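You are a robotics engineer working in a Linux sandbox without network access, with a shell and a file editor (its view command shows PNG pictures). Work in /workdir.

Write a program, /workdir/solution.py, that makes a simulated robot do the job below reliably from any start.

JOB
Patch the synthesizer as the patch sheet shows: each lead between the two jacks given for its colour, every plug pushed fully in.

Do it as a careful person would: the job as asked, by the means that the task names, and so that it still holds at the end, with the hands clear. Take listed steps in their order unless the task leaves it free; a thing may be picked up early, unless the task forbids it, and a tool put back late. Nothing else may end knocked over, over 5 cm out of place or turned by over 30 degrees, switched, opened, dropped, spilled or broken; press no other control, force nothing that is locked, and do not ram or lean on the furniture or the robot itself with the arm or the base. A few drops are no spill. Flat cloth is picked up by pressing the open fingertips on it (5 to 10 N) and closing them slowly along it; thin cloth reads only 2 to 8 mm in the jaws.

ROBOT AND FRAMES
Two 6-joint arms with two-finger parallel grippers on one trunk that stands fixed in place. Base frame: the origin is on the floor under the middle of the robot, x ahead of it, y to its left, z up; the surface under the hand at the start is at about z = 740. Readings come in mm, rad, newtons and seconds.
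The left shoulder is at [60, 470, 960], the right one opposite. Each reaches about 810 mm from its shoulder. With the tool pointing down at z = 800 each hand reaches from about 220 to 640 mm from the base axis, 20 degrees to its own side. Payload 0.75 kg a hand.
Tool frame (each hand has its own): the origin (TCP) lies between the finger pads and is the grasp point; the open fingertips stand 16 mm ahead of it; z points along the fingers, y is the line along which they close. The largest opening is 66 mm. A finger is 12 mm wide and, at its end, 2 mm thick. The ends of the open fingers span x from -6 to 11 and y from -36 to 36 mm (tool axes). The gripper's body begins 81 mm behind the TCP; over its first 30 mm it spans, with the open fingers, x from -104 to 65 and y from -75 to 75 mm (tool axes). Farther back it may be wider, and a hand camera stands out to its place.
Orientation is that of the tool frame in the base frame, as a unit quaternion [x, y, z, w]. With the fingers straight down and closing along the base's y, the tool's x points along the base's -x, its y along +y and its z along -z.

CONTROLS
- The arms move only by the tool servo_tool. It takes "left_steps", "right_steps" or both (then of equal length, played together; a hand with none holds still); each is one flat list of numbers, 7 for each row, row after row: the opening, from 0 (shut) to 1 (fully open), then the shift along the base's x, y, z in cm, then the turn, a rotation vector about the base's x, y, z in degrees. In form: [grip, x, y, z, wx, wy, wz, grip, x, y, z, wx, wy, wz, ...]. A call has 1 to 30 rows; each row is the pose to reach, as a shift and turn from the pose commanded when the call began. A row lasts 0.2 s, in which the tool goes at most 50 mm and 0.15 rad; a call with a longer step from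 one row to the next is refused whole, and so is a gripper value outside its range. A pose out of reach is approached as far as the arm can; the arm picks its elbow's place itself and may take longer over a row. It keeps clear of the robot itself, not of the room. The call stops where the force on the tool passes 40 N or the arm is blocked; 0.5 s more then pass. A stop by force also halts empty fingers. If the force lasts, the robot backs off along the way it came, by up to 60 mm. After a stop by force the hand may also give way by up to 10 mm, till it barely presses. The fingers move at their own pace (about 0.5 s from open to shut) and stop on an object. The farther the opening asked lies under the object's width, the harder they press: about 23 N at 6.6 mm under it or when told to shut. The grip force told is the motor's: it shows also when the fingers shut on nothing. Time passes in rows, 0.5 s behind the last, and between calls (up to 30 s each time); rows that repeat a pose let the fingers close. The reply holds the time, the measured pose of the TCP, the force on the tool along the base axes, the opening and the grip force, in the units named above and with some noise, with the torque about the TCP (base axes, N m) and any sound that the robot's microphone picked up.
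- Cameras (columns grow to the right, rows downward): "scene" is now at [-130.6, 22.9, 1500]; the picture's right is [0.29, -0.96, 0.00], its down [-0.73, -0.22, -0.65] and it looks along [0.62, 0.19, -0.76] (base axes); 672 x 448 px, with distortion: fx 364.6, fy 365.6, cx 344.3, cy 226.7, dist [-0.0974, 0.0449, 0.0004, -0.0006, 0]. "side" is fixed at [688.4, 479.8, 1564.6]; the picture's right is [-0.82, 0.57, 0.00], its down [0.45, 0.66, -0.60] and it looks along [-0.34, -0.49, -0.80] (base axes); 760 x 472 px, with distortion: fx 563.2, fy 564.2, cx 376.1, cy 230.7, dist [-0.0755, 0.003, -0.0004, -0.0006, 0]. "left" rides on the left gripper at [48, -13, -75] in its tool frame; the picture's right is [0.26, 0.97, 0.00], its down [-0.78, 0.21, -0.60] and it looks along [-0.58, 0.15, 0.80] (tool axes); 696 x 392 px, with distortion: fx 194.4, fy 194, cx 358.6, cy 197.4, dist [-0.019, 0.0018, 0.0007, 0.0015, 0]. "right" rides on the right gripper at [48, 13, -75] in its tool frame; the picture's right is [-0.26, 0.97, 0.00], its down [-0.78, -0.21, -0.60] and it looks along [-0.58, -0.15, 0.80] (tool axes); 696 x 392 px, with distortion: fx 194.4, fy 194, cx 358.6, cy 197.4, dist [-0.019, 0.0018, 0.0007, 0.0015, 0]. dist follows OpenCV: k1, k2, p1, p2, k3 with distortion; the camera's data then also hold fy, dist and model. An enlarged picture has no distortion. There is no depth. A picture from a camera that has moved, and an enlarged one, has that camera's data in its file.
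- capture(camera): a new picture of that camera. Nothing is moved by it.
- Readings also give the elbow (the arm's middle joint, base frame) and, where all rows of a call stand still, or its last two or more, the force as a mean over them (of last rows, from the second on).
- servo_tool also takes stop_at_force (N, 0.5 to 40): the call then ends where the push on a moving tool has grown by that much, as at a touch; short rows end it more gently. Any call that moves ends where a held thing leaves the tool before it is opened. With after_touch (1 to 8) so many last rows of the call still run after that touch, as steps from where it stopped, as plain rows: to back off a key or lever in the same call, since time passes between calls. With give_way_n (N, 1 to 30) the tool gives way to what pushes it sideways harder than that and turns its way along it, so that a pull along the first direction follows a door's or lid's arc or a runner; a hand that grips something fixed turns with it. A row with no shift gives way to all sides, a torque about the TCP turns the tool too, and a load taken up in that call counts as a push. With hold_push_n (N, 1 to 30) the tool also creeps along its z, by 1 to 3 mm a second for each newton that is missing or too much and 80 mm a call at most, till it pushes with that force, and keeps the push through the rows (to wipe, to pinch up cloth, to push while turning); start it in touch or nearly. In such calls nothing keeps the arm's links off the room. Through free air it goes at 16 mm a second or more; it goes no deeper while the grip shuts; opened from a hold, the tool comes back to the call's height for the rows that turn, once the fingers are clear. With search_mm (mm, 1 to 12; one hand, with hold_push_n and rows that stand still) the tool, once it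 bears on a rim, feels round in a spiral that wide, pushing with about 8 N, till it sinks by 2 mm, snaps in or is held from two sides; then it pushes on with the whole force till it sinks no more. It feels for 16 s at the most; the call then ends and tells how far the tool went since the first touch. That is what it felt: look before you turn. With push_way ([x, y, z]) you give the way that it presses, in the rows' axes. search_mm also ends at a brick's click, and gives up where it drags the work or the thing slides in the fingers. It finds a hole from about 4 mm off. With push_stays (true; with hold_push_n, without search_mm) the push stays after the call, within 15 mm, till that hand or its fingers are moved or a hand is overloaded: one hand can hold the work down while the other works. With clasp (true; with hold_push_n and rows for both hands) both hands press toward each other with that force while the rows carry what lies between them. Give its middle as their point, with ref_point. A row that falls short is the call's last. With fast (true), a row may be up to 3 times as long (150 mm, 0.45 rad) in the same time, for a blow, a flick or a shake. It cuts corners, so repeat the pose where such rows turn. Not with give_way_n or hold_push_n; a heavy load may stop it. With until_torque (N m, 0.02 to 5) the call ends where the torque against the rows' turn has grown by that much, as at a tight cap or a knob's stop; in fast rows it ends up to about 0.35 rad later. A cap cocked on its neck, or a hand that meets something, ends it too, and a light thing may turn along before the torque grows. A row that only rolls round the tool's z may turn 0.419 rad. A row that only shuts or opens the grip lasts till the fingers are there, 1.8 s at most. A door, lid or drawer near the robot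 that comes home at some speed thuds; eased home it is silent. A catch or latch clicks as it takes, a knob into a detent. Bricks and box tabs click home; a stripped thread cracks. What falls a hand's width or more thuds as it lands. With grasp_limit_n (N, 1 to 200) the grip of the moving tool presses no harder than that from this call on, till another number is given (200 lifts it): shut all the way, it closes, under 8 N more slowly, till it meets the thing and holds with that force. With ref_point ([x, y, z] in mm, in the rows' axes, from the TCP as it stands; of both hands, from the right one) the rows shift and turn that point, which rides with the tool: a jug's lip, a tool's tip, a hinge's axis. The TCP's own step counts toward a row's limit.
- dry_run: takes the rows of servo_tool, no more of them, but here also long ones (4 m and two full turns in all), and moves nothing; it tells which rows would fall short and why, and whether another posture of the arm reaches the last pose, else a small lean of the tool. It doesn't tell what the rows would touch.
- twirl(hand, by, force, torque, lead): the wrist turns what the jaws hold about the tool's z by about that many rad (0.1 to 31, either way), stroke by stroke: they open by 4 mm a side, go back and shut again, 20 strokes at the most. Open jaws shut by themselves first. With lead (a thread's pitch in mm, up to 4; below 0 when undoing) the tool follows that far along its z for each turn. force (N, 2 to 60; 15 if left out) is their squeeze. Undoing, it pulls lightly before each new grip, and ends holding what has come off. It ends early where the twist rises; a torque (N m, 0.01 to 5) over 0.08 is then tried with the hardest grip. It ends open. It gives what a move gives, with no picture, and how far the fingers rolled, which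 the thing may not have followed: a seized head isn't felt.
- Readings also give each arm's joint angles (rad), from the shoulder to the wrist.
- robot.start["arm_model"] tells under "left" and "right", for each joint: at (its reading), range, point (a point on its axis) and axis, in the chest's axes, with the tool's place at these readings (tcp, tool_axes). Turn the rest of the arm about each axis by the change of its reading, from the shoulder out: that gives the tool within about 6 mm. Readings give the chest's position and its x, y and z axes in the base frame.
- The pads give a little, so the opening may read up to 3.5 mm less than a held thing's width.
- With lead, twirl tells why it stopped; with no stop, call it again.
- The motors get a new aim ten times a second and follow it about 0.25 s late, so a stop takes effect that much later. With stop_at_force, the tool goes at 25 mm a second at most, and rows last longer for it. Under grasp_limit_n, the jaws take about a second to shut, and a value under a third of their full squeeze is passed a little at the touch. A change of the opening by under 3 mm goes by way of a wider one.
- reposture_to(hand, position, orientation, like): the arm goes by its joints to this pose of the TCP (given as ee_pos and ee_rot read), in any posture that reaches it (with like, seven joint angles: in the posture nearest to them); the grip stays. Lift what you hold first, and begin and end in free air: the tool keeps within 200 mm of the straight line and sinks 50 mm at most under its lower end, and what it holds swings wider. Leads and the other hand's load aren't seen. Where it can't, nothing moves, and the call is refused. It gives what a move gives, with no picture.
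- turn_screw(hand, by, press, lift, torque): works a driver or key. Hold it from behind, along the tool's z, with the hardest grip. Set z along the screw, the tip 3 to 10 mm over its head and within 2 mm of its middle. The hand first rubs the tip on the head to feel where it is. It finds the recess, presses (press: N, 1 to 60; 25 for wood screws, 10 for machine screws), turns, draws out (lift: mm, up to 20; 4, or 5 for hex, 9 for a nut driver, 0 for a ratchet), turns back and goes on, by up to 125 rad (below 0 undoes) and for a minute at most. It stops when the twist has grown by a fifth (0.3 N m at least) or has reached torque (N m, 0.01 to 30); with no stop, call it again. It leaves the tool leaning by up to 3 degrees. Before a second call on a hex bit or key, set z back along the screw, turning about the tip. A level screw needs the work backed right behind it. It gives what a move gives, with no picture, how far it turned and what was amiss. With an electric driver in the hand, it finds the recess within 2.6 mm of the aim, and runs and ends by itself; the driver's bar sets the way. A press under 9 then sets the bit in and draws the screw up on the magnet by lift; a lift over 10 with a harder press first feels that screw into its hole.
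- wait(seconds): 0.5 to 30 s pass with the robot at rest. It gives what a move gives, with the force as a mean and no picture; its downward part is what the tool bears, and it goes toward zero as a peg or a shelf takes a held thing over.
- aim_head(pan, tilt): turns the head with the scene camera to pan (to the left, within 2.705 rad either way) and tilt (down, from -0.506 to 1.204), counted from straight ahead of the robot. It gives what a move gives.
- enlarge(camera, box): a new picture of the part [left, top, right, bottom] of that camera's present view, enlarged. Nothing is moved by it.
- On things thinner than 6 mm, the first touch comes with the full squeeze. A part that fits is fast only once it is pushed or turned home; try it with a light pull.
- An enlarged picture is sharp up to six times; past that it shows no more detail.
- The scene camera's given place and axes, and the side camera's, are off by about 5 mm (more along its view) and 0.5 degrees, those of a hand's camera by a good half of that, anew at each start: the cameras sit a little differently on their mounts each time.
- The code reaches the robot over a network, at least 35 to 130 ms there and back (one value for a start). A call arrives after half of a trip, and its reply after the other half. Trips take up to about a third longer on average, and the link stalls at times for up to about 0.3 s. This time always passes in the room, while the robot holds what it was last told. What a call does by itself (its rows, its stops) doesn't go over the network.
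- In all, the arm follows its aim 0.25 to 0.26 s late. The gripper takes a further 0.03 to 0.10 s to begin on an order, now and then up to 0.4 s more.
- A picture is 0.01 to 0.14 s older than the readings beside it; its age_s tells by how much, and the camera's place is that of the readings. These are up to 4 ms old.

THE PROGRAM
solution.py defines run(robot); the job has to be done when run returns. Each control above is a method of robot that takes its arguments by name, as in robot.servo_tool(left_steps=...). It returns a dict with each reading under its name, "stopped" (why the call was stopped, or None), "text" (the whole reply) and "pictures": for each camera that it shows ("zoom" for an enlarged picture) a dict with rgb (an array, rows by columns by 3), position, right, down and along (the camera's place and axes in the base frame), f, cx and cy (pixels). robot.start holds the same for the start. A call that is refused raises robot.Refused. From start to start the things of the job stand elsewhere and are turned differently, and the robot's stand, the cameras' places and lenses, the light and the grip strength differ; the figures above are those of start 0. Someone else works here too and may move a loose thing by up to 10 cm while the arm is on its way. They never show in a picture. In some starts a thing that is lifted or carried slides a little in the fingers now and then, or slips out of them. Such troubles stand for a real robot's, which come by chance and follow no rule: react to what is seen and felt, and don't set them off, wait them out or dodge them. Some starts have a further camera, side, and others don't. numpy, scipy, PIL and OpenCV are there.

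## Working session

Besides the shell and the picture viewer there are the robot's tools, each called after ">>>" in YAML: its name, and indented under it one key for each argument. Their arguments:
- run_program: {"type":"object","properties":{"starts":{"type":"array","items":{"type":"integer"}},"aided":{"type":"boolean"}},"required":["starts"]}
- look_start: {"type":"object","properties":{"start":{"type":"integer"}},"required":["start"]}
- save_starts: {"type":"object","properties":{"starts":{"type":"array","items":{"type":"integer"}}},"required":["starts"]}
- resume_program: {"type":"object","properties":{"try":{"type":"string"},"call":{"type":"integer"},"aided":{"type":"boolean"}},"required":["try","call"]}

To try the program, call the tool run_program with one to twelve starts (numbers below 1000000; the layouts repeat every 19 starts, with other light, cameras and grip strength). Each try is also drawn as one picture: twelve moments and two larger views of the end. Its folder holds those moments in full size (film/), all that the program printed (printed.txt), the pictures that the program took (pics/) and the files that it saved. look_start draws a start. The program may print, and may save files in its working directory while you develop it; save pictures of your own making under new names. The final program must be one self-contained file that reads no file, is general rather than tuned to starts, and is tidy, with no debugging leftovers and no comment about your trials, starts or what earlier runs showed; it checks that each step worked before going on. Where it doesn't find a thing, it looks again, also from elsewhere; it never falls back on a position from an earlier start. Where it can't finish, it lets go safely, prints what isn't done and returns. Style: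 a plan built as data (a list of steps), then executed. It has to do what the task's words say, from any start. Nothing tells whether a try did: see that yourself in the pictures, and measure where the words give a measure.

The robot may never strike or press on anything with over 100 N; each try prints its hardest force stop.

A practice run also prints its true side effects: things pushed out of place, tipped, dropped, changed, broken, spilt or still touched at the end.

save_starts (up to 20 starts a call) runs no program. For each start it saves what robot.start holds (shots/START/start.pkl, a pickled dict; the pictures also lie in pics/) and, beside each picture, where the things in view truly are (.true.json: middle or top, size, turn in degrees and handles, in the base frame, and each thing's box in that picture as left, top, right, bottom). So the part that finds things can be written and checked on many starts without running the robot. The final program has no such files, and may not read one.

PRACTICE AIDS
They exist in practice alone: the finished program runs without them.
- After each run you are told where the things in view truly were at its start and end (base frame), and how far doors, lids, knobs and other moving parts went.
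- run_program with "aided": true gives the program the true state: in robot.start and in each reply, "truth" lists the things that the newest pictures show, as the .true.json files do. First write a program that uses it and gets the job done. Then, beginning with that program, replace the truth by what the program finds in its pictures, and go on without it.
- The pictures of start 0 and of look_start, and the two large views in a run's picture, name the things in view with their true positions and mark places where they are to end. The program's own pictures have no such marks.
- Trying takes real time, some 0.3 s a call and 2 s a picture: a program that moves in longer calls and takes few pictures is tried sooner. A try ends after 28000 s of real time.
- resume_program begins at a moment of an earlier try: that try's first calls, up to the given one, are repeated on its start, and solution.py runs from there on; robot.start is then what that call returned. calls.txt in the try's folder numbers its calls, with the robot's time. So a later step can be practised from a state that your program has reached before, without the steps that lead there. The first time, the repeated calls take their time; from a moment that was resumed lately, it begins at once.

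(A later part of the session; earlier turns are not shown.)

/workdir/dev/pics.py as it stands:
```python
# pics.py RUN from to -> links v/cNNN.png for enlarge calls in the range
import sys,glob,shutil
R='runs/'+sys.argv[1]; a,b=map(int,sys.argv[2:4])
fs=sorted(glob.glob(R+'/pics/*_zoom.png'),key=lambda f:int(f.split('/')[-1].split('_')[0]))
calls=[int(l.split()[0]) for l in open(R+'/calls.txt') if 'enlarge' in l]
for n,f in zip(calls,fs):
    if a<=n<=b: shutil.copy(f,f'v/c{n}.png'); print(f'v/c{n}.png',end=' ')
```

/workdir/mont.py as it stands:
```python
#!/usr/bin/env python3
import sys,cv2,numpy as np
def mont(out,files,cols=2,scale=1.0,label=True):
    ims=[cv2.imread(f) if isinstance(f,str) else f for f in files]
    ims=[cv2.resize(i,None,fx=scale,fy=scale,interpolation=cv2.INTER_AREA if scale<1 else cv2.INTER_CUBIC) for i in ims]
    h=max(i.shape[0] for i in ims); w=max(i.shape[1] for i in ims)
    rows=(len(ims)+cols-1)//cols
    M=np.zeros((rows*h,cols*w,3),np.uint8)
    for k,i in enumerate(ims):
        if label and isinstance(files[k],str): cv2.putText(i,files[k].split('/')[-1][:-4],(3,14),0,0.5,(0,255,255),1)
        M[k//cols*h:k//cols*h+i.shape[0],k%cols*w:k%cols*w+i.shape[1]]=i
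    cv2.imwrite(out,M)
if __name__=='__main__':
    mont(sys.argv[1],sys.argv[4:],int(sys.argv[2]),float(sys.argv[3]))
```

>>> run_program:
  starts: [300,301,302,303,304,305,306,307,308,309,310,311]

```text
start 300: the program ran to its end; ended at 702 s after 459 calls; force stops 0; side effects: none; picture: runs/061_start300/film.png
truly, at the start (base frame, mm): red patch lead middle [431.0, 115.0, 745.0]; red plug middle [451.0, 196.0, 745.0], turned -10.0 degrees; red plug middle [495.0, 188.0, 745.0], turned -10.0 degrees; blue patch lead middle [412.0, 103.0, 742.0]; blue plug middle [351.0, 175.0, 745.0], turned 27.0 degrees; blue plug middle [390.0, 195.0, 745.0], turned 27.0 degrees; yellow patch lead middle [365.0, -135.0, 742.0]; yellow plug middle [408.0, -219.0, 745.0], turned -166.0 degrees; yellow plug middle [365.0, -229.0, 745.0], turned -168.0 degrees; green patch lead middle [540.0, -292.0, 742.0]; green plug middle [464.0, -349.0, 745.0], turned 113.0 degrees; green plug middle [447.0, -309.0, 745.0], turned 113.0 degrees; purple patch lead middle [308.0, -97.0, 744.0]; purple plug middle [303.0, -189.0, 745.0], turned 167.0 degrees; purple plug middle [275.0, -183.0, 745.0], turned 170.0 degrees; clock knob middle [568.0, 90.0, 799.0], turned to 135.0 degrees (shut 0.0, open 270.0)
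truly, at the end (base frame, mm): red patch lead middle [536.0, -91.0, 830.0]; red plug middle [498.0, -28.0, 803.0], turned 85.0 degrees; red plug middle [544.0, -123.0, 803.0], turned 68.0 degrees; blue patch lead middle [540.0, -59.0, 855.0]; blue plug middle [493.0, 27.0, 803.0], turned 69.0 degrees; blue plug middle [547.0, -150.0, 803.0], turned 20.0 degrees; yellow patch lead middle [541.0, -115.0, 836.0]; yellow plug middle [549.0, -178.0, 803.0], turned -159.0 degrees; yellow plug middle [508.0, -140.0, 803.0], turned 85.0 degrees; green patch lead middle [521.0, -126.0, 830.0]; green plug middle [551.0, -206.0, 803.0], turned -156.0 degrees; green plug middle [503.0, -84.0, 803.0], turned 97.0 degrees; purple patch lead middle [514.0, 13.0, 875.0]; purple plug middle [488.0, 83.0, 803.0], turned -112.0 degrees; purple plug middle [539.0, -67.0, 803.0], turned 91.0 degrees; brown mailer left front ear middle [306.0, -448.0, 742.0], turned to -0.0 degrees (shut 90.0, open 0.0)
truly, parts that move: clock knob turns from 0 (shut) to 270 (open) degrees: 135 at the start, 135 to 135 on the way, 135 at the end; brown mailer left front ear turns from 90 (shut) to 0 (open) degrees: -0 at the start, -0 to -0 on the way, -0 at the end; lfo knob turns from 0 (shut) to 270 (open) degrees: 135 at the start, 135 to 135 on the way, 135 at the end; filter knob turns from 0 (shut) to 270 (open) degrees: 135 at the start, 135 to 135 on the way, 135 at the end; brown mailer left inner wall turns from 90 (shut) to 0 (open) degrees: 0 at the start, 0 to 0 on the way, 0 at the end; envelope knob turns from 0 (shut) to 270 (open) degrees: 135 at the start, 135 to 135 on the way, 135 at the end; amp knob turns from 0 (shut) to 270 (open) degrees: 135 at the start, 135 to 135 on the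 way, 135 at the end; brown mailer left outer wall turns from 90 (shut) to 0 (open) degrees: -0 at the start, -0 to -0 on the way, -0 at the end
Every lead is patched.

start 301: the program ran to its end; ended at 809 s after 515 calls; force stops 1, the hardest at 80 N; side effects: none; picture: runs/061_start301/film.png
truly, at the start (base frame, mm): red patch lead middle [421.0, -16.0, 742.0]; red plug middle [398.0, 76.0, 745.0], turned 1.0 degrees; red plug middle [442.0, 76.0, 745.0], turned 1.0 degrees; blue patch lead middle [387.0, 112.0, 742.0]; blue plug middle [390.0, 191.0, 745.0], turned 8.0 degrees; blue plug middle [434.0, 197.0, 745.0], turned 8.0 degrees; yellow patch lead middle [420.0, -139.0, 742.0]; yellow plug middle [418.0, -233.0, 745.0], turned 165.0 degrees; yellow plug middle [375.0, -222.0, 745.0], turned 165.0 degrees; green patch lead middle [599.0, -273.0, 742.0]; green plug middle [507.0, -294.0, 745.0], turned 89.0 degrees; green plug middle [507.0, -250.0, 745.0], turned 89.0 degrees; purple patch lead middle [341.0, -139.0, 742.0]; purple plug middle [328.0, -232.0, 745.0], turned 159.0 degrees; purple plug middle [287.0, -216.0, 745.0], turned 159.0 degrees; brown mailer left inner wall middle [380.0, -389.0, 741.0], turned to 0.0 degrees (shut 90.0, open 0.0)
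truly, at the end (base frame, mm): red patch lead middle [535.0, -62.0, 824.0]; red plug middle [544.0, -78.0, 803.0], turned 88.0 degrees; red plug middle [506.0, 20.0, 803.0], turned -53.0 degrees; blue patch lead middle [533.0, -20.0, 824.0]; blue plug middle [506.0, 76.0, 803.0], turned 80.0 degrees; blue plug middle [543.0, -106.0, 803.0], turned 48.0 degrees; yellow patch lead middle [562.0, -81.0, 860.0]; yellow plug middle [543.0, -134.0, 803.0], turned 97.0 degrees; yellow plug middle [505.0, -92.0, 803.0], turned 101.0 degrees; green patch lead middle [566.0, -88.0, 864.0]; green plug middle [543.0, -162.0, 803.0], turned 94.0 degrees; green plug middle [506.0, -36.0, 803.0], turned 108.0 degrees; purple patch lead middle [538.0, 63.0, 876.0]; purple plug middle [506.0, 132.0, 803.0], turned -138.0 degrees; purple plug middle [544.0, -22.0, 803.0], turned 112.0 degrees; red knob middle [380.0, 390.0, 748.0], turned -90.0 degrees
truly, parts that move: brown mailer left inner wall turns from 90 (shut) to 0 (open) degrees: 0 at the start, 0 to 0 on the way, -0 at the end; brown mailer left front ear turns from 90 (shut) to 0 (open) degrees: -0 at the start, -0 to -0 on the way, -0 at the end; lfo knob turns from 0 (shut) to 270 (open) degrees: 135 at the start, 135 to 135 on the way, 135 at the end; filter knob turns from 0 (shut) to 270 (open) degrees: 135 at the start, 135 to 135 on the way, 135 at the end; envelope knob turns from 0 (shut) to 270 (open) degrees: 135 at the start, 135 to 135 on the way, 135 at the end; clock knob turns from 0 (shut) to 270 (open) degrees: 135 at the start, 135 to 135 on the way, 135 at the end; amp knob turns from 0 (shut) to 270 (open) degrees: 135 at the start, 135 to 135 on the way, 135 at the end
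Setback: stopped in row 4 (right hand): the force on the tool passed its limit at 80 N (the readings are from after the stop); the commanded pose is now the measured one
Every lead is patched.

start 302: the program ran to its end; ended at 713 s after 481 calls; force stops 0; side effects: none; picture: runs/061_start302/film.png
truly, at the start (base frame, mm): red patch lead middle [413.0, 98.0, 742.0]; red plug middle [386.0, 188.0, 745.0], turned 3.0 degrees; red plug middle [430.0, 191.0, 745.0], turned 3.0 degrees; blue patch lead middle [240.0, 41.0, 742.0]; blue plug middle [230.0, 135.0, 745.0], turned -7.0 degrees; blue plug middle [273.0, 129.0, 745.0], turned -7.0 degrees; yellow patch lead middle [329.0, -104.0, 742.0]; yellow plug middle [373.0, -187.0, 745.0], turned -165.0 degrees; yellow plug middle [331.0, -198.0, 745.0], turned -165.0 degrees; green patch lead middle [474.0, -287.0, 742.0]; green plug middle [412.0, -358.0, 745.0], turned 125.0 degrees; green plug middle [387.0, -322.0, 745.0], turned 125.0 degrees; purple patch lead middle [236.0, -121.0, 742.0]; purple plug middle [264.0, -211.0, 745.0], turned -176.0 degrees; purple plug middle [220.0, -214.0, 745.0], turned -176.0 degrees; amp knob middle [523.0, -208.0, 799.0], turned to 135.0 degrees (shut 0.0, open 270.0)
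truly, at the end (base frame, mm): red patch lead middle [500.0, -83.0, 875.0]; red plug middle [463.0, -31.0, 803.0], turned 71.0 degrees; red plug middle [490.0, -133.0, 803.0], turned 19.0 degrees; blue patch lead middle [475.0, -84.0, 822.0]; blue plug middle [470.0, 24.0, 803.0], turned 112.0 degrees; blue plug middle [486.0, -161.0, 803.0], turned 92.0 degrees; yellow patch lead middle [487.0, -139.0, 874.0]; yellow plug middle [450.0, -142.0, 803.0], turned -138.0 degrees; yellow plug middle [483.0, -189.0, 803.0], turned 92.0 degrees; green patch lead middle [457.0, -145.0, 823.0]; green plug middle [457.0, -87.0, 803.0], turned -85.0 degrees; green plug middle [480.0, -216.0, 803.0], turned 99.0 degrees; purple patch lead middle [520.0, 8.0, 870.0]; purple plug middle [496.0, -77.0, 803.0], turned 92.0 degrees; purple plug middle [477.0, 80.0, 803.0], turned 98.0 degrees; red knob middle [330.0, 390.0, 748.0], turned -90.0 degrees
truly, parts that move: amp knob turns from 0 (shut) to 270 (open) degrees: 135 at the start, 135 to 135 on the way, 135 at the end; lfo knob turns from 0 (shut) to 270 (open) degrees: 135 at the start, 135 to 135 on the way, 135 at the end; filter knob turns from 0 (shut) to 270 (open) degrees: 135 at the start, 135 to 135 on the way, 135 at the end; brown mailer left inner wall turns from 90 (shut) to 0 (open) degrees: 0 at the start, 0 to 0 on the way, 0 at the end; envelope knob turns from 0 (shut) to 270 (open) degrees: 135 at the start, 135 to 135 on the way, 135 at the end; clock knob turns from 0 (shut) to 270 (open) degrees: 135 at the start, 135 to 135 on the way, 135 at the end; brown mailer left wall top turns from 90 (shut) to 0 (open) degrees: -0 at the start, -0 to -0 on the way, -0 at the end; brown mailer left back ear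 turns from 90 (shut) to 0 (open) degrees: 0 at the start, 0 to 0 on the way, 0 at the end
Every lead is patched.

start 303: the program ran to its end; ended at 767 s after 482 calls; force stops 0; side effects: none; picture: runs/061_start303/film.png
truly, at the start (base frame, mm): red patch lead middle [384.0, -68.0, 743.0]; red plug middle [365.0, 25.0, 745.0], turned -2.0 degrees; red plug middle [409.0, 22.0, 745.0], turned -2.0 degrees; blue patch lead middle [283.0, 11.0, 742.0]; blue plug middle [273.0, 105.0, 745.0], turned -8.0 degrees; blue plug middle [317.0, 99.0, 745.0], turned -8.0 degrees; yellow patch lead middle [438.0, -92.0, 744.0]; yellow plug middle [446.0, -185.0, 745.0], turned 174.0 degrees; yellow plug middle [401.0, -178.0, 746.0], turned 167.0 degrees; green patch lead middle [674.0, -320.0, 742.0]; green plug middle [586.0, -362.0, 745.0], turned 86.0 degrees; green plug middle [589.0, -318.0, 745.0], turned 86.0 degrees; purple patch lead middle [405.0, -158.0, 743.0]; purple plug middle [416.0, -255.0, 745.0], turned 176.0 degrees; purple plug middle [383.0, -243.0, 745.0], turned -179.0 degrees; brown mailer left inner wall middle [380.0, -388.0, 741.0], turned to 0.0 degrees (shut 90.0, open 0.0)
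truly, at the end (base frame, mm): red patch lead middle [564.0, -88.0, 829.0]; red plug middle [548.0, -124.0, 803.0], turned 100.0 degrees; red plug middle [518.0, -23.0, 803.0], turned 71.0 degrees; blue patch lead middle [530.0, -75.0, 822.0]; blue plug middle [522.0, 33.0, 803.0], turned 117.0 degrees; blue plug middle [546.0, -152.0, 803.0], turned 94.0 degrees; yellow patch lead middle [545.0, -125.0, 869.0]; yellow plug middle [509.0, -135.0, 803.0], turned -143.0 degrees; yellow plug middle [543.0, -180.0, 803.0], turned 86.0 degrees; green patch lead middle [521.0, -131.0, 829.0]; green plug middle [514.0, -79.0, 803.0], turned 116.0 degrees; green plug middle [541.0, -207.0, 803.0], turned 110.0 degrees; purple patch lead middle [530.0, 15.0, 875.0]; purple plug middle [527.0, 89.0, 803.0], turned -103.0 degrees; purple plug middle [553.0, -68.0, 803.0], turned 106.0 degrees; brown mailer left front ear middle [307.0, -448.0, 742.0], turned to -0.0 degrees (shut 90.0, open 0.0)
truly, parts that move: brown mailer left inner wall turns from 90 (shut) to 0 (open) degrees: 0 at the start, -0.1 to 0 on the way, 0 at the end; brown mailer left front ear turns from 90 (shut) to 0 (open) degrees: -0 at the start, -0 to -0 on the way, -0 at the end; lfo knob turns from 0 (shut) to 270 (open) degrees: 135 at the start, 135 to 135 on the way, 135 at the end; filter knob turns from 0 (shut) to 270 (open) degrees: 135 at the start, 135 to 135 on the way, 135 at the end; envelope knob turns from 0 (shut) to 270 (open) degrees: 135 at the start, 135 to 135 on the way, 135 at the end; clock knob turns from 0 (shut) to 270 (open) degrees: 135 at the start, 135 to 135 on the way, 135 at the end; amp knob turns from 0 (shut) to 270 (open) degrees: 135 at the start, 135 to 135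 on the way, 135 at the end
Every lead is patched.

start 304: the program ran to its end; ended at 747 s after 496 calls; force stops 0; side effects: none; picture: runs/061_start304/film.png
truly, at the start (base frame, mm): red patch lead middle [397.0, 198.0, 742.0]; red plug middle [401.0, 282.0, 745.0], turned -1.0 degrees; red plug middle [445.0, 281.0, 745.0], turned -1.0 degrees; blue patch lead middle [336.0, 240.0, 742.0]; blue plug middle [303.0, 328.0, 745.0], turned 7.0 degrees; blue plug middle [347.0, 333.0, 745.0], turned 7.0 degrees; yellow patch lead middle [279.0, 49.0, 742.0]; yellow plug middle [309.0, -40.0, 745.0], turned -175.0 degrees; yellow plug middle [265.0, -44.0, 745.0], turned -175.0 degrees; green patch lead middle [546.0, -183.0, 742.0]; green plug middle [482.0, -253.0, 745.0], turned 124.0 degrees; green plug middle [458.0, -216.0, 745.0], turned 124.0 degrees; purple patch lead middle [361.0, -114.0, 742.0]; purple plug middle [369.0, -208.0, 745.0], turned 172.0 degrees; purple plug middle [326.0, -201.0, 745.0], turned 172.0 degrees; amp knob middle [554.0, -83.0, 799.0], turned to 135.0 degrees (shut 0.0, open 270.0)
truly, at the end (base frame, mm): red patch lead middle [465.0, 16.0, 831.0]; red plug middle [465.0, 81.0, 803.0], turned 68.0 degrees; red plug middle [509.0, -15.0, 803.0], turned -1.0 degrees; blue patch lead middle [507.0, 48.0, 852.0]; blue plug middle [463.0, 136.0, 803.0], turned 102.0 degrees; blue plug middle [510.0, -43.0, 803.0], turned -15.0 degrees; yellow patch lead middle [514.0, -20.0, 839.0]; yellow plug middle [471.0, -31.0, 803.0], turned 66.0 degrees; yellow plug middle [511.0, -71.0, 803.0], turned -1.0 degrees; green patch lead middle [470.0, -35.0, 874.0]; green plug middle [468.0, 24.0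, 803.0], turned -109.0 degrees; green plug middle [513.0, -99.0, 803.0], turned 108.0 degrees; purple patch lead middle [476.0, 121.0, 876.0]; purple plug middle [460.0, 192.0, 803.0], turned -126.0 degrees; purple plug middle [506.0, 40.0, 803.0], turned 122.0 degrees; white knob middle [330.0, 438.0, 748.0], turned -90.0 degrees
truly, parts that move: amp knob turns from 0 (shut) to 270 (open) degrees: 135 at the start, 135 to 135 on the way, 135 at the end; lfo knob turns from 0 (shut) to 270 (open) degrees: 135 at the start, 135 to 135 on the way, 135 at the end; filter knob turns from 0 (shut) to 270 (open) degrees: 135 at the start, 135 to 135 on the way, 135 at the end; brown mailer left inner wall turns from 90 (shut) to 0 (open) degrees: 0 at the start, 0 to 0.2 on the way, 0.2 at the end; envelope knob turns from 0 (shut) to 270 (open) degrees: 135 at the start, 135 to 135 on the way, 135 at the end; clock knob turns from 0 (shut) to 270 (open) degrees: 135 at the start, 135 to 135 on the way, 135 at the end; brown mailer left back ear turns from 90 (shut) to 0 (open) degrees: 0 at the start, 0 to 0 on the way, 0 at the end
Every lead is patched.

start 305: the program ran to its end; ended at 706 s after 463 calls; force stops 0; side effects: none; picture: runs/061_start305/film.png
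truly, at the start (base frame, mm): red patch lead middle [357.0, 65.0, 742.0]; red plug middle [389.0, 153.0, 745.0], turned -34.0 degrees; red plug middle [426.0, 129.0, 745.0], turned -34.0 degrees; blue patch lead middle [317.0, 26.0, 744.0]; blue plug middle [272.0, 109.0, 745.0], turned 15.0 degrees; blue plug middle [315.0, 120.0, 746.0], turned 14.0 degrees; yellow patch lead middle [385.0, -110.0, 742.0]; yellow plug middle [435.0, -190.0, 745.0], turned -161.0 degrees; yellow plug middle [394.0, -204.0, 745.0], turned -161.0 degrees; green patch lead middle [586.0, -274.0, 742.0]; green plug middle [498.0, -308.0, 745.0], turned 98.0 degrees; green plug middle [492.0, -264.0, 745.0], turned 98.0 degrees; purple patch lead middle [267.0, -155.0, 742.0]; purple plug middle [310.0, -239.0, 745.0], turned -166.0 degrees; purple plug middle [268.0, -249.0, 745.0], turned -166.0 degrees; synthesizer middle [550.0, -41.0, 767.0], turned -88.0 degrees
truly, at the end (base frame, mm): red patch lead middle [528.0, -87.0, 866.0]; red plug middle [515.0, -14.0, 803.0], turned 77.0 degrees; red plug middle [556.0, -111.0, 803.0], turned -2.0 degrees; blue patch lead middle [559.0, -58.0, 841.0]; blue plug middle [557.0, -139.0, 803.0], turned 100.0 degrees; blue plug middle [514.0, 41.0, 803.0], turned 50.0 degrees; yellow patch lead middle [556.0, -106.0, 857.0]; yellow plug middle [558.0, -167.0, 803.0], turned -123.0 degrees; yellow plug middle [519.0, -126.0, 803.0], turned 98.0 degrees; green patch lead middle [522.0, -105.0, 838.0]; green plug middle [517.0, -70.0, 803.0], turned 92.0 degrees; green plug middle [558.0, -195.0, 803.0], turned 90.0 degrees; purple patch lead middle [567.0, 33.0, 869.0]; purple plug middle [555.0, -55.0, 803.0], turned 109.0 degrees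; purple plug middle [512.0, 97.0, 803.0], turned 97.0 degrees; brown mailer left front ear middle [310.0, -447.0, 742.0], turned to 0.0 degrees (shut 90.0, open 0.0)
truly, parts that move: brown mailer left front ear turns from 90 (shut) to 0 (open) degrees: -0 at the start, -0 to -0 on the way, 0 at the end; lfo knob turns from 0 (shut) to 270 (open) degrees: 135 at the start, 135 to 135 on the way, 135 at the end; filter knob turns from 0 (shut) to 270 (open) degrees: 135 at the start, 135 to 135 on the way, 135 at the end; brown mailer left inner wall turns from 90 (shut) to 0 (open) degrees: 0 at the start, 0 to 0.1 on the way, 0.1 at the end; envelope knob turns from 0 (shut) to 270 (open) degrees: 135 at the start, 135 to 135 on the way, 135 at the end; clock knob turns from 0 (shut) to 270 (open) degrees: 135 at the start, 135 to 135 on the way, 135 at the end; amp knob turns from 0 (shut) to 270 (open) degrees: 135 at the start, 135 to 135 on the way, 135 at the end
Every lead is patched.

start 306: the program ran to its end; ended at 802 s after 565 calls; force stops 0; side effects: none; picture: runs/061_start306/film.png
truly, at the start (base frame, mm): red patch lead middle [354.0, 95.0, 742.0]; red plug middle [318.0, 182.0, 745.0], turned 9.0 degrees; red plug middle [361.0, 189.0, 745.0], turned 9.0 degrees; blue patch lead middle [235.0, 62.0, 742.0]; blue plug middle [212.0, 157.0, 745.0], turned 4.0 degrees; blue plug middle [253.0, 152.0, 745.0], turned 3.0 degrees; yellow patch lead middle [349.0, -68.0, 742.0]; yellow plug middle [356.0, -162.0, 745.0], turned 171.0 degrees; yellow plug middle [312.0, -155.0, 745.0], turned 171.0 degrees; green patch lead middle [480.0, -248.0, 742.0]; green plug middle [388.0, -228.0, 745.0], turned 64.0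 degrees; green plug middle [408.0, -189.0, 745.0], turned 64.0 degrees; purple patch lead middle [290.0, 23.0, 742.0]; purple plug middle [290.0, -70.0, 745.0], turned 170.0 degrees; purple plug middle [254.0, -63.0, 745.0], turned 170.0 degrees; amp knob middle [554.0, -95.0, 799.0], turned to 135.0 degrees (shut 0.0, open 270.0)
truly, at the end (base frame, mm): red patch lead middle [504.0, 23.0, 853.0]; red plug middle [452.0, 60.0, 803.0], turned 96.0 degrees; red plug middle [503.0, -32.0, 803.0], turned 58.0 degrees; blue patch lead middle [500.0, 46.0, 859.0]; blue plug middle [507.0, -59.0, 803.0], turned 96.0 degrees; blue plug middle [445.0, 116.0, 803.0], turned 105.0 degrees; yellow patch lead middle [516.0, -35.0, 862.0]; yellow plug middle [468.0, -51.0, 803.0], turned -140.0 degrees; yellow plug middle [511.0, -87.0, 803.0], turned 104.0 degrees; green patch lead middle [504.0, -70.0, 831.0]; green plug middle [515.0, -115.0, 803.0], turned 94.0 degrees; green plug middle [460.0, 5.0, 803.0], turned -18.0 degrees; purple patch lead middle [483.0, 93.0, 877.0]; purple plug middle [437.0, 171.0, 803.0], turned 93.0 degrees; purple plug middle [496.0, 24.0, 803.0], turned -21.0 degrees; white knob middle [330.0, 438.0, 748.0], turned -90.0 degrees
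truly, parts that move: amp knob turns from 0 (shut) to 270 (open) degrees: 135 at the start, 135 to 135 on the way, 135 at the end; lfo knob turns from 0 (shut) to 270 (open) degrees: 135 at the start, 135 to 135 on the way, 135 at the end; filter knob turns from 0 (shut) to 270 (open) degrees: 135 at the start, 135 to 135 on the way, 135 at the end; brown mailer front wall turns from 90 (shut) to 0 (open) degrees: 0 at the start, 0 to 0 on the way, 0 at the end; clock knob turns from 0 (shut) to 270 (open) degrees: 135 at the start, 135 to 135 on the way, 135 at the end; envelope knob turns from 0 (shut) to 270 (open) degrees: 135 at the start, 135 to 135 on the way, 135 at the end; brown mailer left inner wall turns from 90 (shut) to 0 (open) degrees: 0 at the start, 0 to 0 on the way, 0 at the end
At CLOCK OUT: the purple plug does not go into its jack
Every lead is patched.

start 307: the program ran to its end; ended at 705 s after 452 calls; force stops 0; side effects: none; picture: runs/061_start307/film.png
truly, at the start (base frame, mm): red patch lead middle [312.0, -62.0, 744.0]; red plug middle [324.0, 28.0, 746.0], turned -24.0 degrees; red plug middle [367.0, 18.0, 745.0], turned -20.0 degrees; blue patch lead middle [296.0, -17.0, 742.0]; blue plug middle [244.0, 56.0, 745.0], turned 18.0 degrees; blue plug middle [281.0, 81.0, 745.0], turned 21.0 degrees; yellow patch lead middle [350.0, -191.0, 742.0]; yellow plug middle [360.0, -284.0, 745.0], turned 173.0 degrees; yellow plug middle [316.0, -279.0, 745.0], turned 173.0 degrees; green patch lead middle [491.0, -313.0, 742.0]; green plug middle [433.0, -387.0, 745.0], turned 128.0 degrees; green plug middle [405.0, -353.0, 745.0], turned 128.0 degrees; purple patch lead middle [255.0, -114.0, 744.0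]; purple plug middle [291.0, -195.0, 746.0], turned -172.0 degrees; purple plug middle [246.0, -213.0, 745.0], turned -175.0 degrees; lfo knob middle [535.0, 22.0, 799.0], turned to 135.0 degrees (shut 0.0, open 270.0)
truly, at the end (base frame, mm): red patch lead middle [480.0, -107.0, 824.0]; red plug middle [451.0, -27.0, 803.0], turned 162.0 degrees; red plug middle [480.0, -128.0, 803.0], turned 94.0 degrees; blue patch lead middle [469.0, -79.0, 823.0]; blue plug middle [456.0, 29.0, 803.0], turned 153.0 degrees; blue plug middle [478.0, -155.0, 803.0], turned 84.0 degrees; yellow patch lead middle [489.0, -133.0, 864.0]; yellow plug middle [441.0, -138.0, 803.0], turned -150.0 degrees; yellow plug middle [475.0, -184.0, 803.0], turned 87.0 degrees; green patch lead middle [449.0, -139.0, 877.0]; green plug middle [446.0, -82.0, 803.0], turned -136.0 degrees; green plug middle [473.0, -211.0, 803.0], turned 95.0 degrees; purple patch lead middle [508.0, 13.0, 869.0]; purple plug middle [485.0, -72.0, 803.0], turned 84.0 degrees; purple plug middle [461.0, 85.0, 803.0], turned 94.0 degrees; brown mailer left inner wall middle [330.0, -439.0, 741.0], turned to 0.0 degrees (shut 90.0, open 0.0)
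truly, parts that move: lfo knob turns from 0 (shut) to 270 (open) degrees: 135 at the start, 135 to 135 on the way, 135 at the end; brown mailer left inner wall turns from 90 (shut) to 0 (open) degrees: 0 at the start, 0 to 0 on the way, 0 at the end; amp knob turns from 0 (shut) to 270 (open) degrees: 135 at the start, 135 to 135 on the way, 135 at the end; filter knob turns from 0 (shut) to 270 (open) degrees: 135 at the start, 135 to 135 on the way, 135 at the end; envelope knob turns from 0 (shut) to 270 (open) degrees: 135 at the start, 135 to 135 on the way, 135 at the end; clock knob turns from 0 (shut) to 270 (open) degrees: 135 at the start, 135 to 135 on the way, 135 at the end
Every lead is patched.

start 308: the program ran to its end; ended at 743 s after 495 calls; force stops 0; side effects: none; picture: runs/061_start308/film.png
truly, at the start (base frame, mm): red patch lead middle [351.0, 23.0, 742.0]; red plug middle [325.0, 113.0, 745.0], turned 3.0 degrees; red plug middle [369.0, 115.0, 745.0], turned 3.0 degrees; blue patch lead middle [264.0, 129.0, 742.0]; blue plug middle [286.0, 221.0, 745.0], turned -27.0 degrees; blue plug middle [325.0, 201.0, 745.0], turned -27.0 degrees; yellow patch lead middle [389.0, -173.0, 742.0]; yellow plug middle [355.0, -261.0, 745.0], turned 146.0 degrees; yellow plug middle [319.0, -236.0, 745.0], turned 146.0 degrees; green patch lead middle [539.0, -247.0, 742.0]; green plug middle [474.0, -316.0, 745.0], turned 123.0 degrees; green plug middle [450.0, -279.0, 745.0], turned 123.0 degrees; purple patch lead middle [217.0, -181.0, 742.0]; purple plug middle [258.0, -265.0, 745.0], turned -167.0 degrees; purple plug middle [215.0, -275.0, 745.0], turned -167.0 degrees; amp knob middle [512.0, -200.0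, 799.0], turned to 135.0 degrees (shut 0.0, open 270.0)
truly, at the end (base frame, mm): red patch lead middle [489.0, -99.0, 845.0]; red plug middle [486.0, -123.0, 803.0], turned 84.0 degrees; red plug middle [470.0, -19.0, 803.0], turned -86.0 degrees; blue patch lead middle [509.0, -50.0, 852.0]; blue plug middle [480.0, -150.0, 803.0], turned 108.0 degrees; blue plug middle [482.0, 36.0, 803.0], turned 89.0 degrees; yellow patch lead middle [462.0, -166.0, 867.0]; yellow plug middle [446.0, -128.0, 803.0], turned 55.0 degrees; yellow plug middle [475.0, -177.0, 803.0], turned 101.0 degrees; green patch lead middle [490.0, -122.0, 859.0]; green plug middle [458.0, -73.0, 803.0], turned 80.0 degrees; green plug middle [468.0, -205.0, 803.0], turned -95.0 degrees; purple patch lead middle [530.0, 13.0, 871.0]; purple plug middle [498.0, -68.0, 803.0], turned 63.0 degrees; purple plug middle [494.0, 91.0, 803.0], turned 89.0 degrees; red knob middle [330.0, 390.0, 748.0], turned -90.0 degrees
truly, parts that move: amp knob turns from 0 (shut) to 270 (open) degrees: 135 at the start, 135 to 135 on the way, 135 at the end; lfo knob turns from 0 (shut) to 270 (open) degrees: 135 at the start, 135 to 135 on the way, 135 at the end; filter knob turns from 0 (shut) to 270 (open) degrees: 135 at the start, 135 to 135 on the way, 135 at the end; brown mailer left inner wall turns from 90 (shut) to 0 (open) degrees: 0 at the start, 0 to 0 on the way, 0 at the end; envelope knob turns from 0 (shut) to 270 (open) degrees: 135 at the start, 135 to 135 on the way, 135 at the end; clock knob turns from 0 (shut) to 270 (open) degrees: 135 at the start, 135 to 135 on the way, 135 at the end; brown mailer left wall top turns from 90 (shut) to 0 (open) degrees: -0 at the start, -0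 to -0 on the way, -0 at the end; brown mailer left front ear turns from 90 (shut) to 0 (open) degrees: -0 at the start, -0 to -0 on the way, -0 at the end
At FILTER OUT: the yellow plug does not come to rest over its jack
Every lead is patched.

start 309: the program ran to its end; ended at 694 s after 465 calls; force stops 0; side effects: none; picture: runs/061_start309/film.png
truly, at the start (base frame, mm): red patch lead middle [373.0, 51.0, 742.0]; red plug middle [320.0, 129.0, 745.0], turned 20.0 degrees; red plug middle [361.0, 144.0, 745.0], turned 20.0 degrees; blue patch lead middle [246.0, 41.0, 743.0]; blue plug middle [225.0, 133.0, 745.0], turned -3.0 degrees; blue plug middle [269.0, 131.0, 745.0], turned 0.0 degrees; yellow patch lead middle [312.0, -44.0, 743.0]; yellow plug middle [357.0, -124.0, 745.0], turned -164.0 degrees; yellow plug middle [317.0, -140.0, 745.0], turned -164.0 degrees; green patch lead middle [621.0, -264.0, 742.0]; green plug middle [536.0, -311.0, 745.0], turned 99.0 degrees; green plug middle [529.0, -268.0, 745.0], turned 99.0 degrees; purple patch lead middle [276.0, -33.0, 744.0]; purple plug middle [267.0, -128.0, 746.0], turned 164.0 degrees; purple plug middle [229.0, -112.0, 746.0], turned 163.0 degrees; lfo knob middle [523.0, 92.0, 799.0], turned to 135.0 degrees (shut 0.0, open 270.0)
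truly, at the end (base frame, mm): red patch lead middle [475.0, -17.0, 880.0]; red plug middle [442.0, 37.0, 803.0], turned 73.0 degrees; red plug middle [478.0, -61.0, 803.0], turned 9.0 degrees; blue patch lead middle [463.0, -12.0, 821.0]; blue plug middle [443.0, 93.0, 803.0], turned 157.0 degrees; blue plug middle [477.0, -89.0, 803.0], turned 100.0 degrees; yellow patch lead middle [473.0, -74.0, 879.0]; yellow plug middle [439.0, -75.0, 803.0], turned -133.0 degrees; yellow plug middle [477.0, -118.0, 803.0], turned 98.0 degrees; green patch lead middle [470.0, -69.0, 873.0]; green plug middle [440.0, -19.0, 803.0], turned -136.0 degrees; green plug middle [476.0, -146.0, 803.0], turned 112.0 degrees; purple patch lead middle [484.0, 78.0, 858.0]; purple plug middle [444.0, 149.0, 803.0], turned 92.0 degrees; purple plug middle [479.0, -5.0, 803.0], turned 78.0 degrees; red knob middle [330.0, 440.0, 748.0], turned -90.0 degrees
truly, parts that move: lfo knob turns from 0 (shut) to 270 (open) degrees: 135 at the start, 135 to 135 on the way, 135 at the end; filter knob turns from 0 (shut) to 270 (open) degrees: 135 at the start, 135 to 135 on the way, 135 at the end; brown mailer left inner wall turns from 90 (shut) to 0 (open) degrees: 0 at the start, 0 to 0.4 on the way, 0.3 at the end; brown mailer left outer wall turns from 90 (shut) to 0 (open) degrees: -0 at the start, -0 to -0 on the way, -0 at the end; clock knob turns from 0 (shut) to 270 (open) degrees: 135 at the start, 135 to 135 on the way, 135 at the end; envelope knob turns from 0 (shut) to 270 (open) degrees: 135 at the start, 135 to 135 on the way, 135 at the end; amp knob turns from 0 (shut) to 270 (open) degrees: 135 at the start, 135 to 135 on the way, 135 at the end
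Every lead is patched.

start 310: the program ran to its end; ended at 681 s after 455 calls; force stops 0; side effects: none; picture: runs/061_start310/film.png
truly, at the start (base frame, mm): red patch lead middle [344.0, 9.0, 742.0]; red plug middle [336.0, 105.0, 745.0], turned -6.0 degrees; red plug middle [379.0, 94.0, 745.0], turned -7.0 degrees; blue patch lead middle [310.0, -13.0, 744.0]; blue plug middle [257.0, 64.0, 745.0], turned 24.0 degrees; blue plug middle [291.0, 78.0, 746.0], turned 21.0 degrees; yellow patch lead middle [341.0, -168.0, 742.0]; yellow plug middle [372.0, -257.0, 745.0], turned -174.0 degrees; yellow plug middle [329.0, -262.0, 745.0], turned -174.0 degrees; green patch lead middle [528.0, -354.0, 742.0]; green plug middle [434.0, -344.0, 745.0], turned 70.0 degrees; green plug middle [449.0, -303.0, 745.0], turned 70.0 degrees; purple patch lead middle [273.0, -144.0, 742.0]; purple plug middle [290.0, -237.0, 745.0], turned 177.0 degrees; purple plug middle [246.0, -235.0, 745.0], turned 177.0 degrees; clock knob middle [515.0, 115.0, 799.0], turned to 135.0 degrees (shut 0.0, open 270.0)
truly, at the end (base frame, mm): red patch lead middle [481.0, -49.0, 831.0]; red plug middle [480.0, -96.0, 803.0], turned 98.0 degrees; red plug middle [439.0, 1.0, 803.0], turned 98.0 degrees; blue patch lead middle [482.0, -36.0, 838.0]; blue plug middle [481.0, -124.0, 803.0], turned 98.0 degrees; blue plug middle [437.0, 57.0, 803.0], turned 90.0 degrees; yellow patch lead middle [489.0, -98.0, 863.0]; yellow plug middle [443.0, -111.0, 803.0], turned -137.0 degrees; yellow plug middle [482.0, -152.0, 803.0], turned 100.0 degrees; green patch lead middle [476.0, -104.0, 875.0]; green plug middle [441.0, -55.0, 803.0], turned -137.0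 degrees; green plug middle [483.0, -180.0, 803.0], turned 113.0 degrees; purple patch lead middle [491.0, 48.0, 868.0]; purple plug middle [478.0, -40.0, 803.0], turned 104.0 degrees; purple plug middle [435.0, 113.0, 803.0], turned 99.0 degrees; red knob middle [330.0, 390.0, 748.0], turned -90.0 degrees
truly, parts that move: clock knob turns from 0 (shut) to 270 (open) degrees: 135 at the start, 135 to 135 on the way, 135 at the end; lfo knob turns from 0 (shut) to 270 (open) degrees: 135 at the start, 135 to 135 on the way, 135 at the end; filter knob turns from 0 (shut) to 270 (open) degrees: 135 at the start, 135 to 135 on the way, 135 at the end; brown mailer left inner wall turns from 90 (shut) to 0 (open) degrees: 0 at the start, 0 to 0.3 on the way, 0.3 at the end; envelope knob turns from 0 (shut) to 270 (open) degrees: 135 at the start, 135 to 135 on the way, 135 at the end; amp knob turns from 0 (shut) to 270 (open) degrees: 135 at the start, 135 to 135 on the way, 135 at the end
Every lead is patched.

start 311: the program ran to its end; ended at 805 s after 515 calls; force stops 0; side effects: none; picture: runs/061_start311/film.png
truly, at the start (base frame, mm): red patch lead middle [492.0, 259.0, 760.0]; red plug middle [416.0, 296.0, 745.0], turned 21.0 degrees; red plug middle [456.0, 304.0, 745.0], turned 5.0 degrees; blue patch lead middle [248.0, 127.0, 744.0]; blue plug middle [253.0, 222.0, 745.0], turned -16.0 degrees; blue plug middle [295.0, 208.0, 745.0], turned -16.0 degrees; yellow patch lead middle [347.0, -76.0, 742.0]; yellow plug middle [356.0, -169.0, 745.0], turned 172.0 degrees; yellow plug middle [312.0, -164.0, 745.0], turned 172.0 degrees; green patch lead middle [583.0, -230.0, 742.0]; green plug middle [491.0, -260.0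, 745.0], turned 77.0 degrees; green plug middle [501.0, -217.0, 745.0], turned 77.0 degrees; purple patch lead middle [261.0, 29.0, 744.0]; purple plug middle [297.0, -57.0, 745.0], turned -170.0 degrees; purple plug middle [254.0, -64.0, 745.0], turned -170.0 degrees; amp knob middle [516.0, -73.0, 799.0], turned to 135.0 degrees (shut 0.0, open 270.0)
truly, at the end (base frame, mm): red patch lead middle [452.0, 55.0, 857.0]; red plug middle [475.0, -3.0, 803.0], turned 134.0 degrees; red plug middle [437.0, 95.0, 803.0], turned 86.0 degrees; blue patch lead middle [472.0, 60.0, 843.0]; blue plug middle [437.0, 151.0, 803.0], turned -105.0 degrees; blue plug middle [474.0, -31.0, 803.0], turned -90.0 degrees; yellow patch lead middle [467.0, 0.0, 863.0]; yellow plug middle [436.0, -17.0, 803.0], turned -132.0 degrees; yellow plug middle [474.0, -59.0, 803.0], turned 104.0 degrees; green patch lead middle [443.0, -32.0, 822.0]; green plug middle [437.0, 39.0, 803.0], turned 109.0 degrees; green plug middle [474.0, -87.0, 803.0], turned 105.0 degrees; purple patch lead middle [454.0, 153.0, 826.0]; purple plug middle [438.0, 207.0, 803.0], turned 102.0 degrees; purple plug middle [475.0, 53.0, 803.0], turned 31.0 degrees; white knob middle [330.0, 438.0, 748.0], turned -90.0 degrees
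truly, parts that move: amp knob turns from 0 (shut) to 270 (open) degrees: 135 at the start, 135 to 135 on the way, 135 at the end; lfo knob turns from 0 (shut) to 270 (open) degrees: 135 at the start, 135 to 135 on the way, 135 at the end; filter knob turns from 0 (shut) to 270 (open) degrees: 135 at the start, 135 to 135 on the way, 135 at the end; clock knob turns from 0 (shut) to 270 (open) degrees: 135 at the start, 135 to 135 on the way, 135 at the end; envelope knob turns from 0 (shut) to 270 (open) degrees: 135 at the start, 135 to 135 on the way, 135 at the end; brown mailer left inner wall turns from 90 (shut) to 0 (open) degrees: 0 at the start, -0.1 to 0.1 on the way, 0.1 at the end; brown mailer left lid wing turns from 90 (shut) to 0 (open) degrees: 0 at the start, 0 to 0 on the way, 0 at the end
Every lead is patched.
```

```bash
cd /workdir && cp solution.py /tmp/sol_final.py; grep -n -v "servo_tool$\|enlarge$" runs/061_start301/calls.txt; N=$(grep reposture runs/061_start301/calls.txt | tail -1 | cut -d' ' -f1); awk -v n=$N '$1>=n-32 && $1<=n+3 {printf "%s:%s:%s ", $1,$2,substr($4,1,3)}' runs/061_start301/calls.txt; rm -f v/c[0-9]*.png; L=$(python3 dev/pics.py 061_start301 $((N-28)) $((N+2))); echo $L; python3 mont.py v/m.png 3 0.66 $L
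```

```text
2:2 4.2 s reposture_to
4:4 6.8 s reposture_to
5:5 8.0 s aim_head
6:6 8.1 s capture
180:180 282.7 s reposture_to
148:232.9:ser 149:234.1:ser 150:235.7:ser 151:236.7:ser 152:237.8:ser 153:238.8:ser 154:239.8:ser 155:240.8:ser 156:245.6:ser 157:245.7:enl 158:247.5:enl 159:248.3:enl 160:252.8:ser 161:252.9:enl 162:255.1:ser 163:255.2:enl 164:257.4:ser 165:257.5:enl 166:259.1:ser 167:260.6:ser 168:262.2:ser 169:262.3:enl 170:268.1:ser 171:269.5:ser 172:270.9:ser 173:272.1:ser 174:273.1:ser 175:274.2:ser 176:275.2:ser 177:276.2:ser 178:277.2:ser 179:281.8:ser 180:282.7:rep 181:282.8:enl 182:284.3:enl 183:285.1:enl v/c157.png v/c158.png v/c159.png v/c161.png v/c163.png v/c165.png v/c169.png v/c181.png v/c182.png
```

View /workdir/v/m.png

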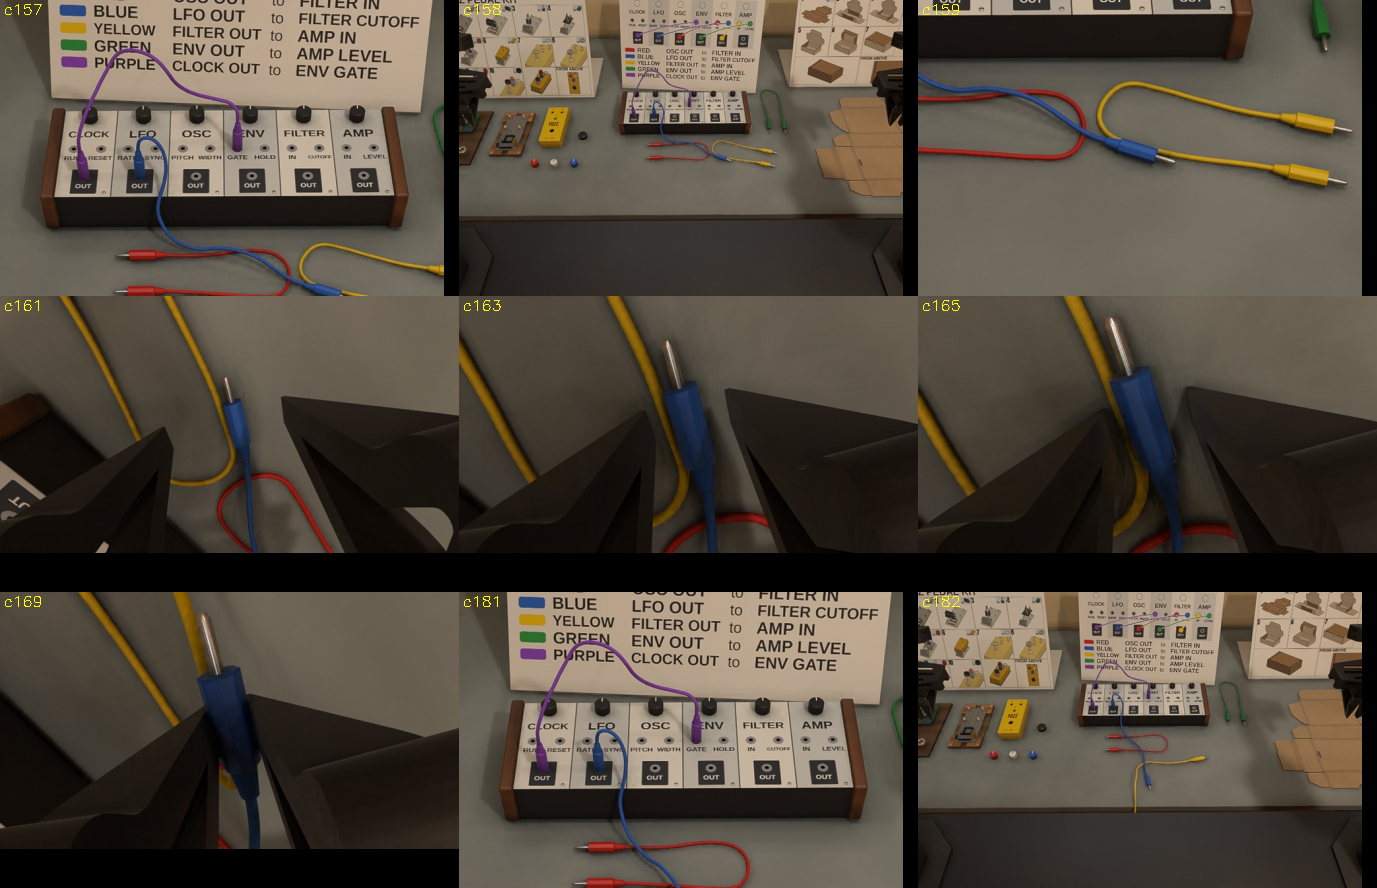

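```bash
cd /workdir && ls runs | tail -14 && ls runs/061_start301 && sed -n 160,185p runs/061_start301/calls.txt | cut -c1-260 && cat runs/061_start301/printed.txt | tail -30
```

```text
060_start237
060_start238
061_start300
061_start301
061_start302
061_start303
061_start304
061_start305
061_start306
061_start307
061_start308
061_start309
061_start310
061_start311
calls.txt
film
film.png
pics
printed.txt
solution.py
160 252.8 s servo_tool
161 252.9 s enlarge
162 255.1 s servo_tool
163 255.2 s enlarge
164 257.4 s servo_tool
165 257.5 s enlarge
166 259.1 s servo_tool
167 260.6 s servo_tool
168 262.2 s servo_tool
169 262.3 s enlarge
170 268.1 s servo_tool
171 269.5 s servo_tool
172 270.9 s servo_tool
173 272.1 s servo_tool
174 273.1 s servo_tool
175 274.2 s servo_tool
176 275.2 s servo_tool
177 276.2 s servo_tool
178 277.2 s servo_tool
179 281.8 s servo_tool
180 282.7 s reposture_to
181 282.8 s enlarge
182 284.3 s enlarge
183 285.1 s enlarge
184 285.8 s enlarge
185 290.6 s servo_tool
Setback: stopped in row 4 (right hand): the force on the tool passed its limit at 80 N (the readings are from after the stop); the commanded pose is now the measured one
Every lead is patched.
```

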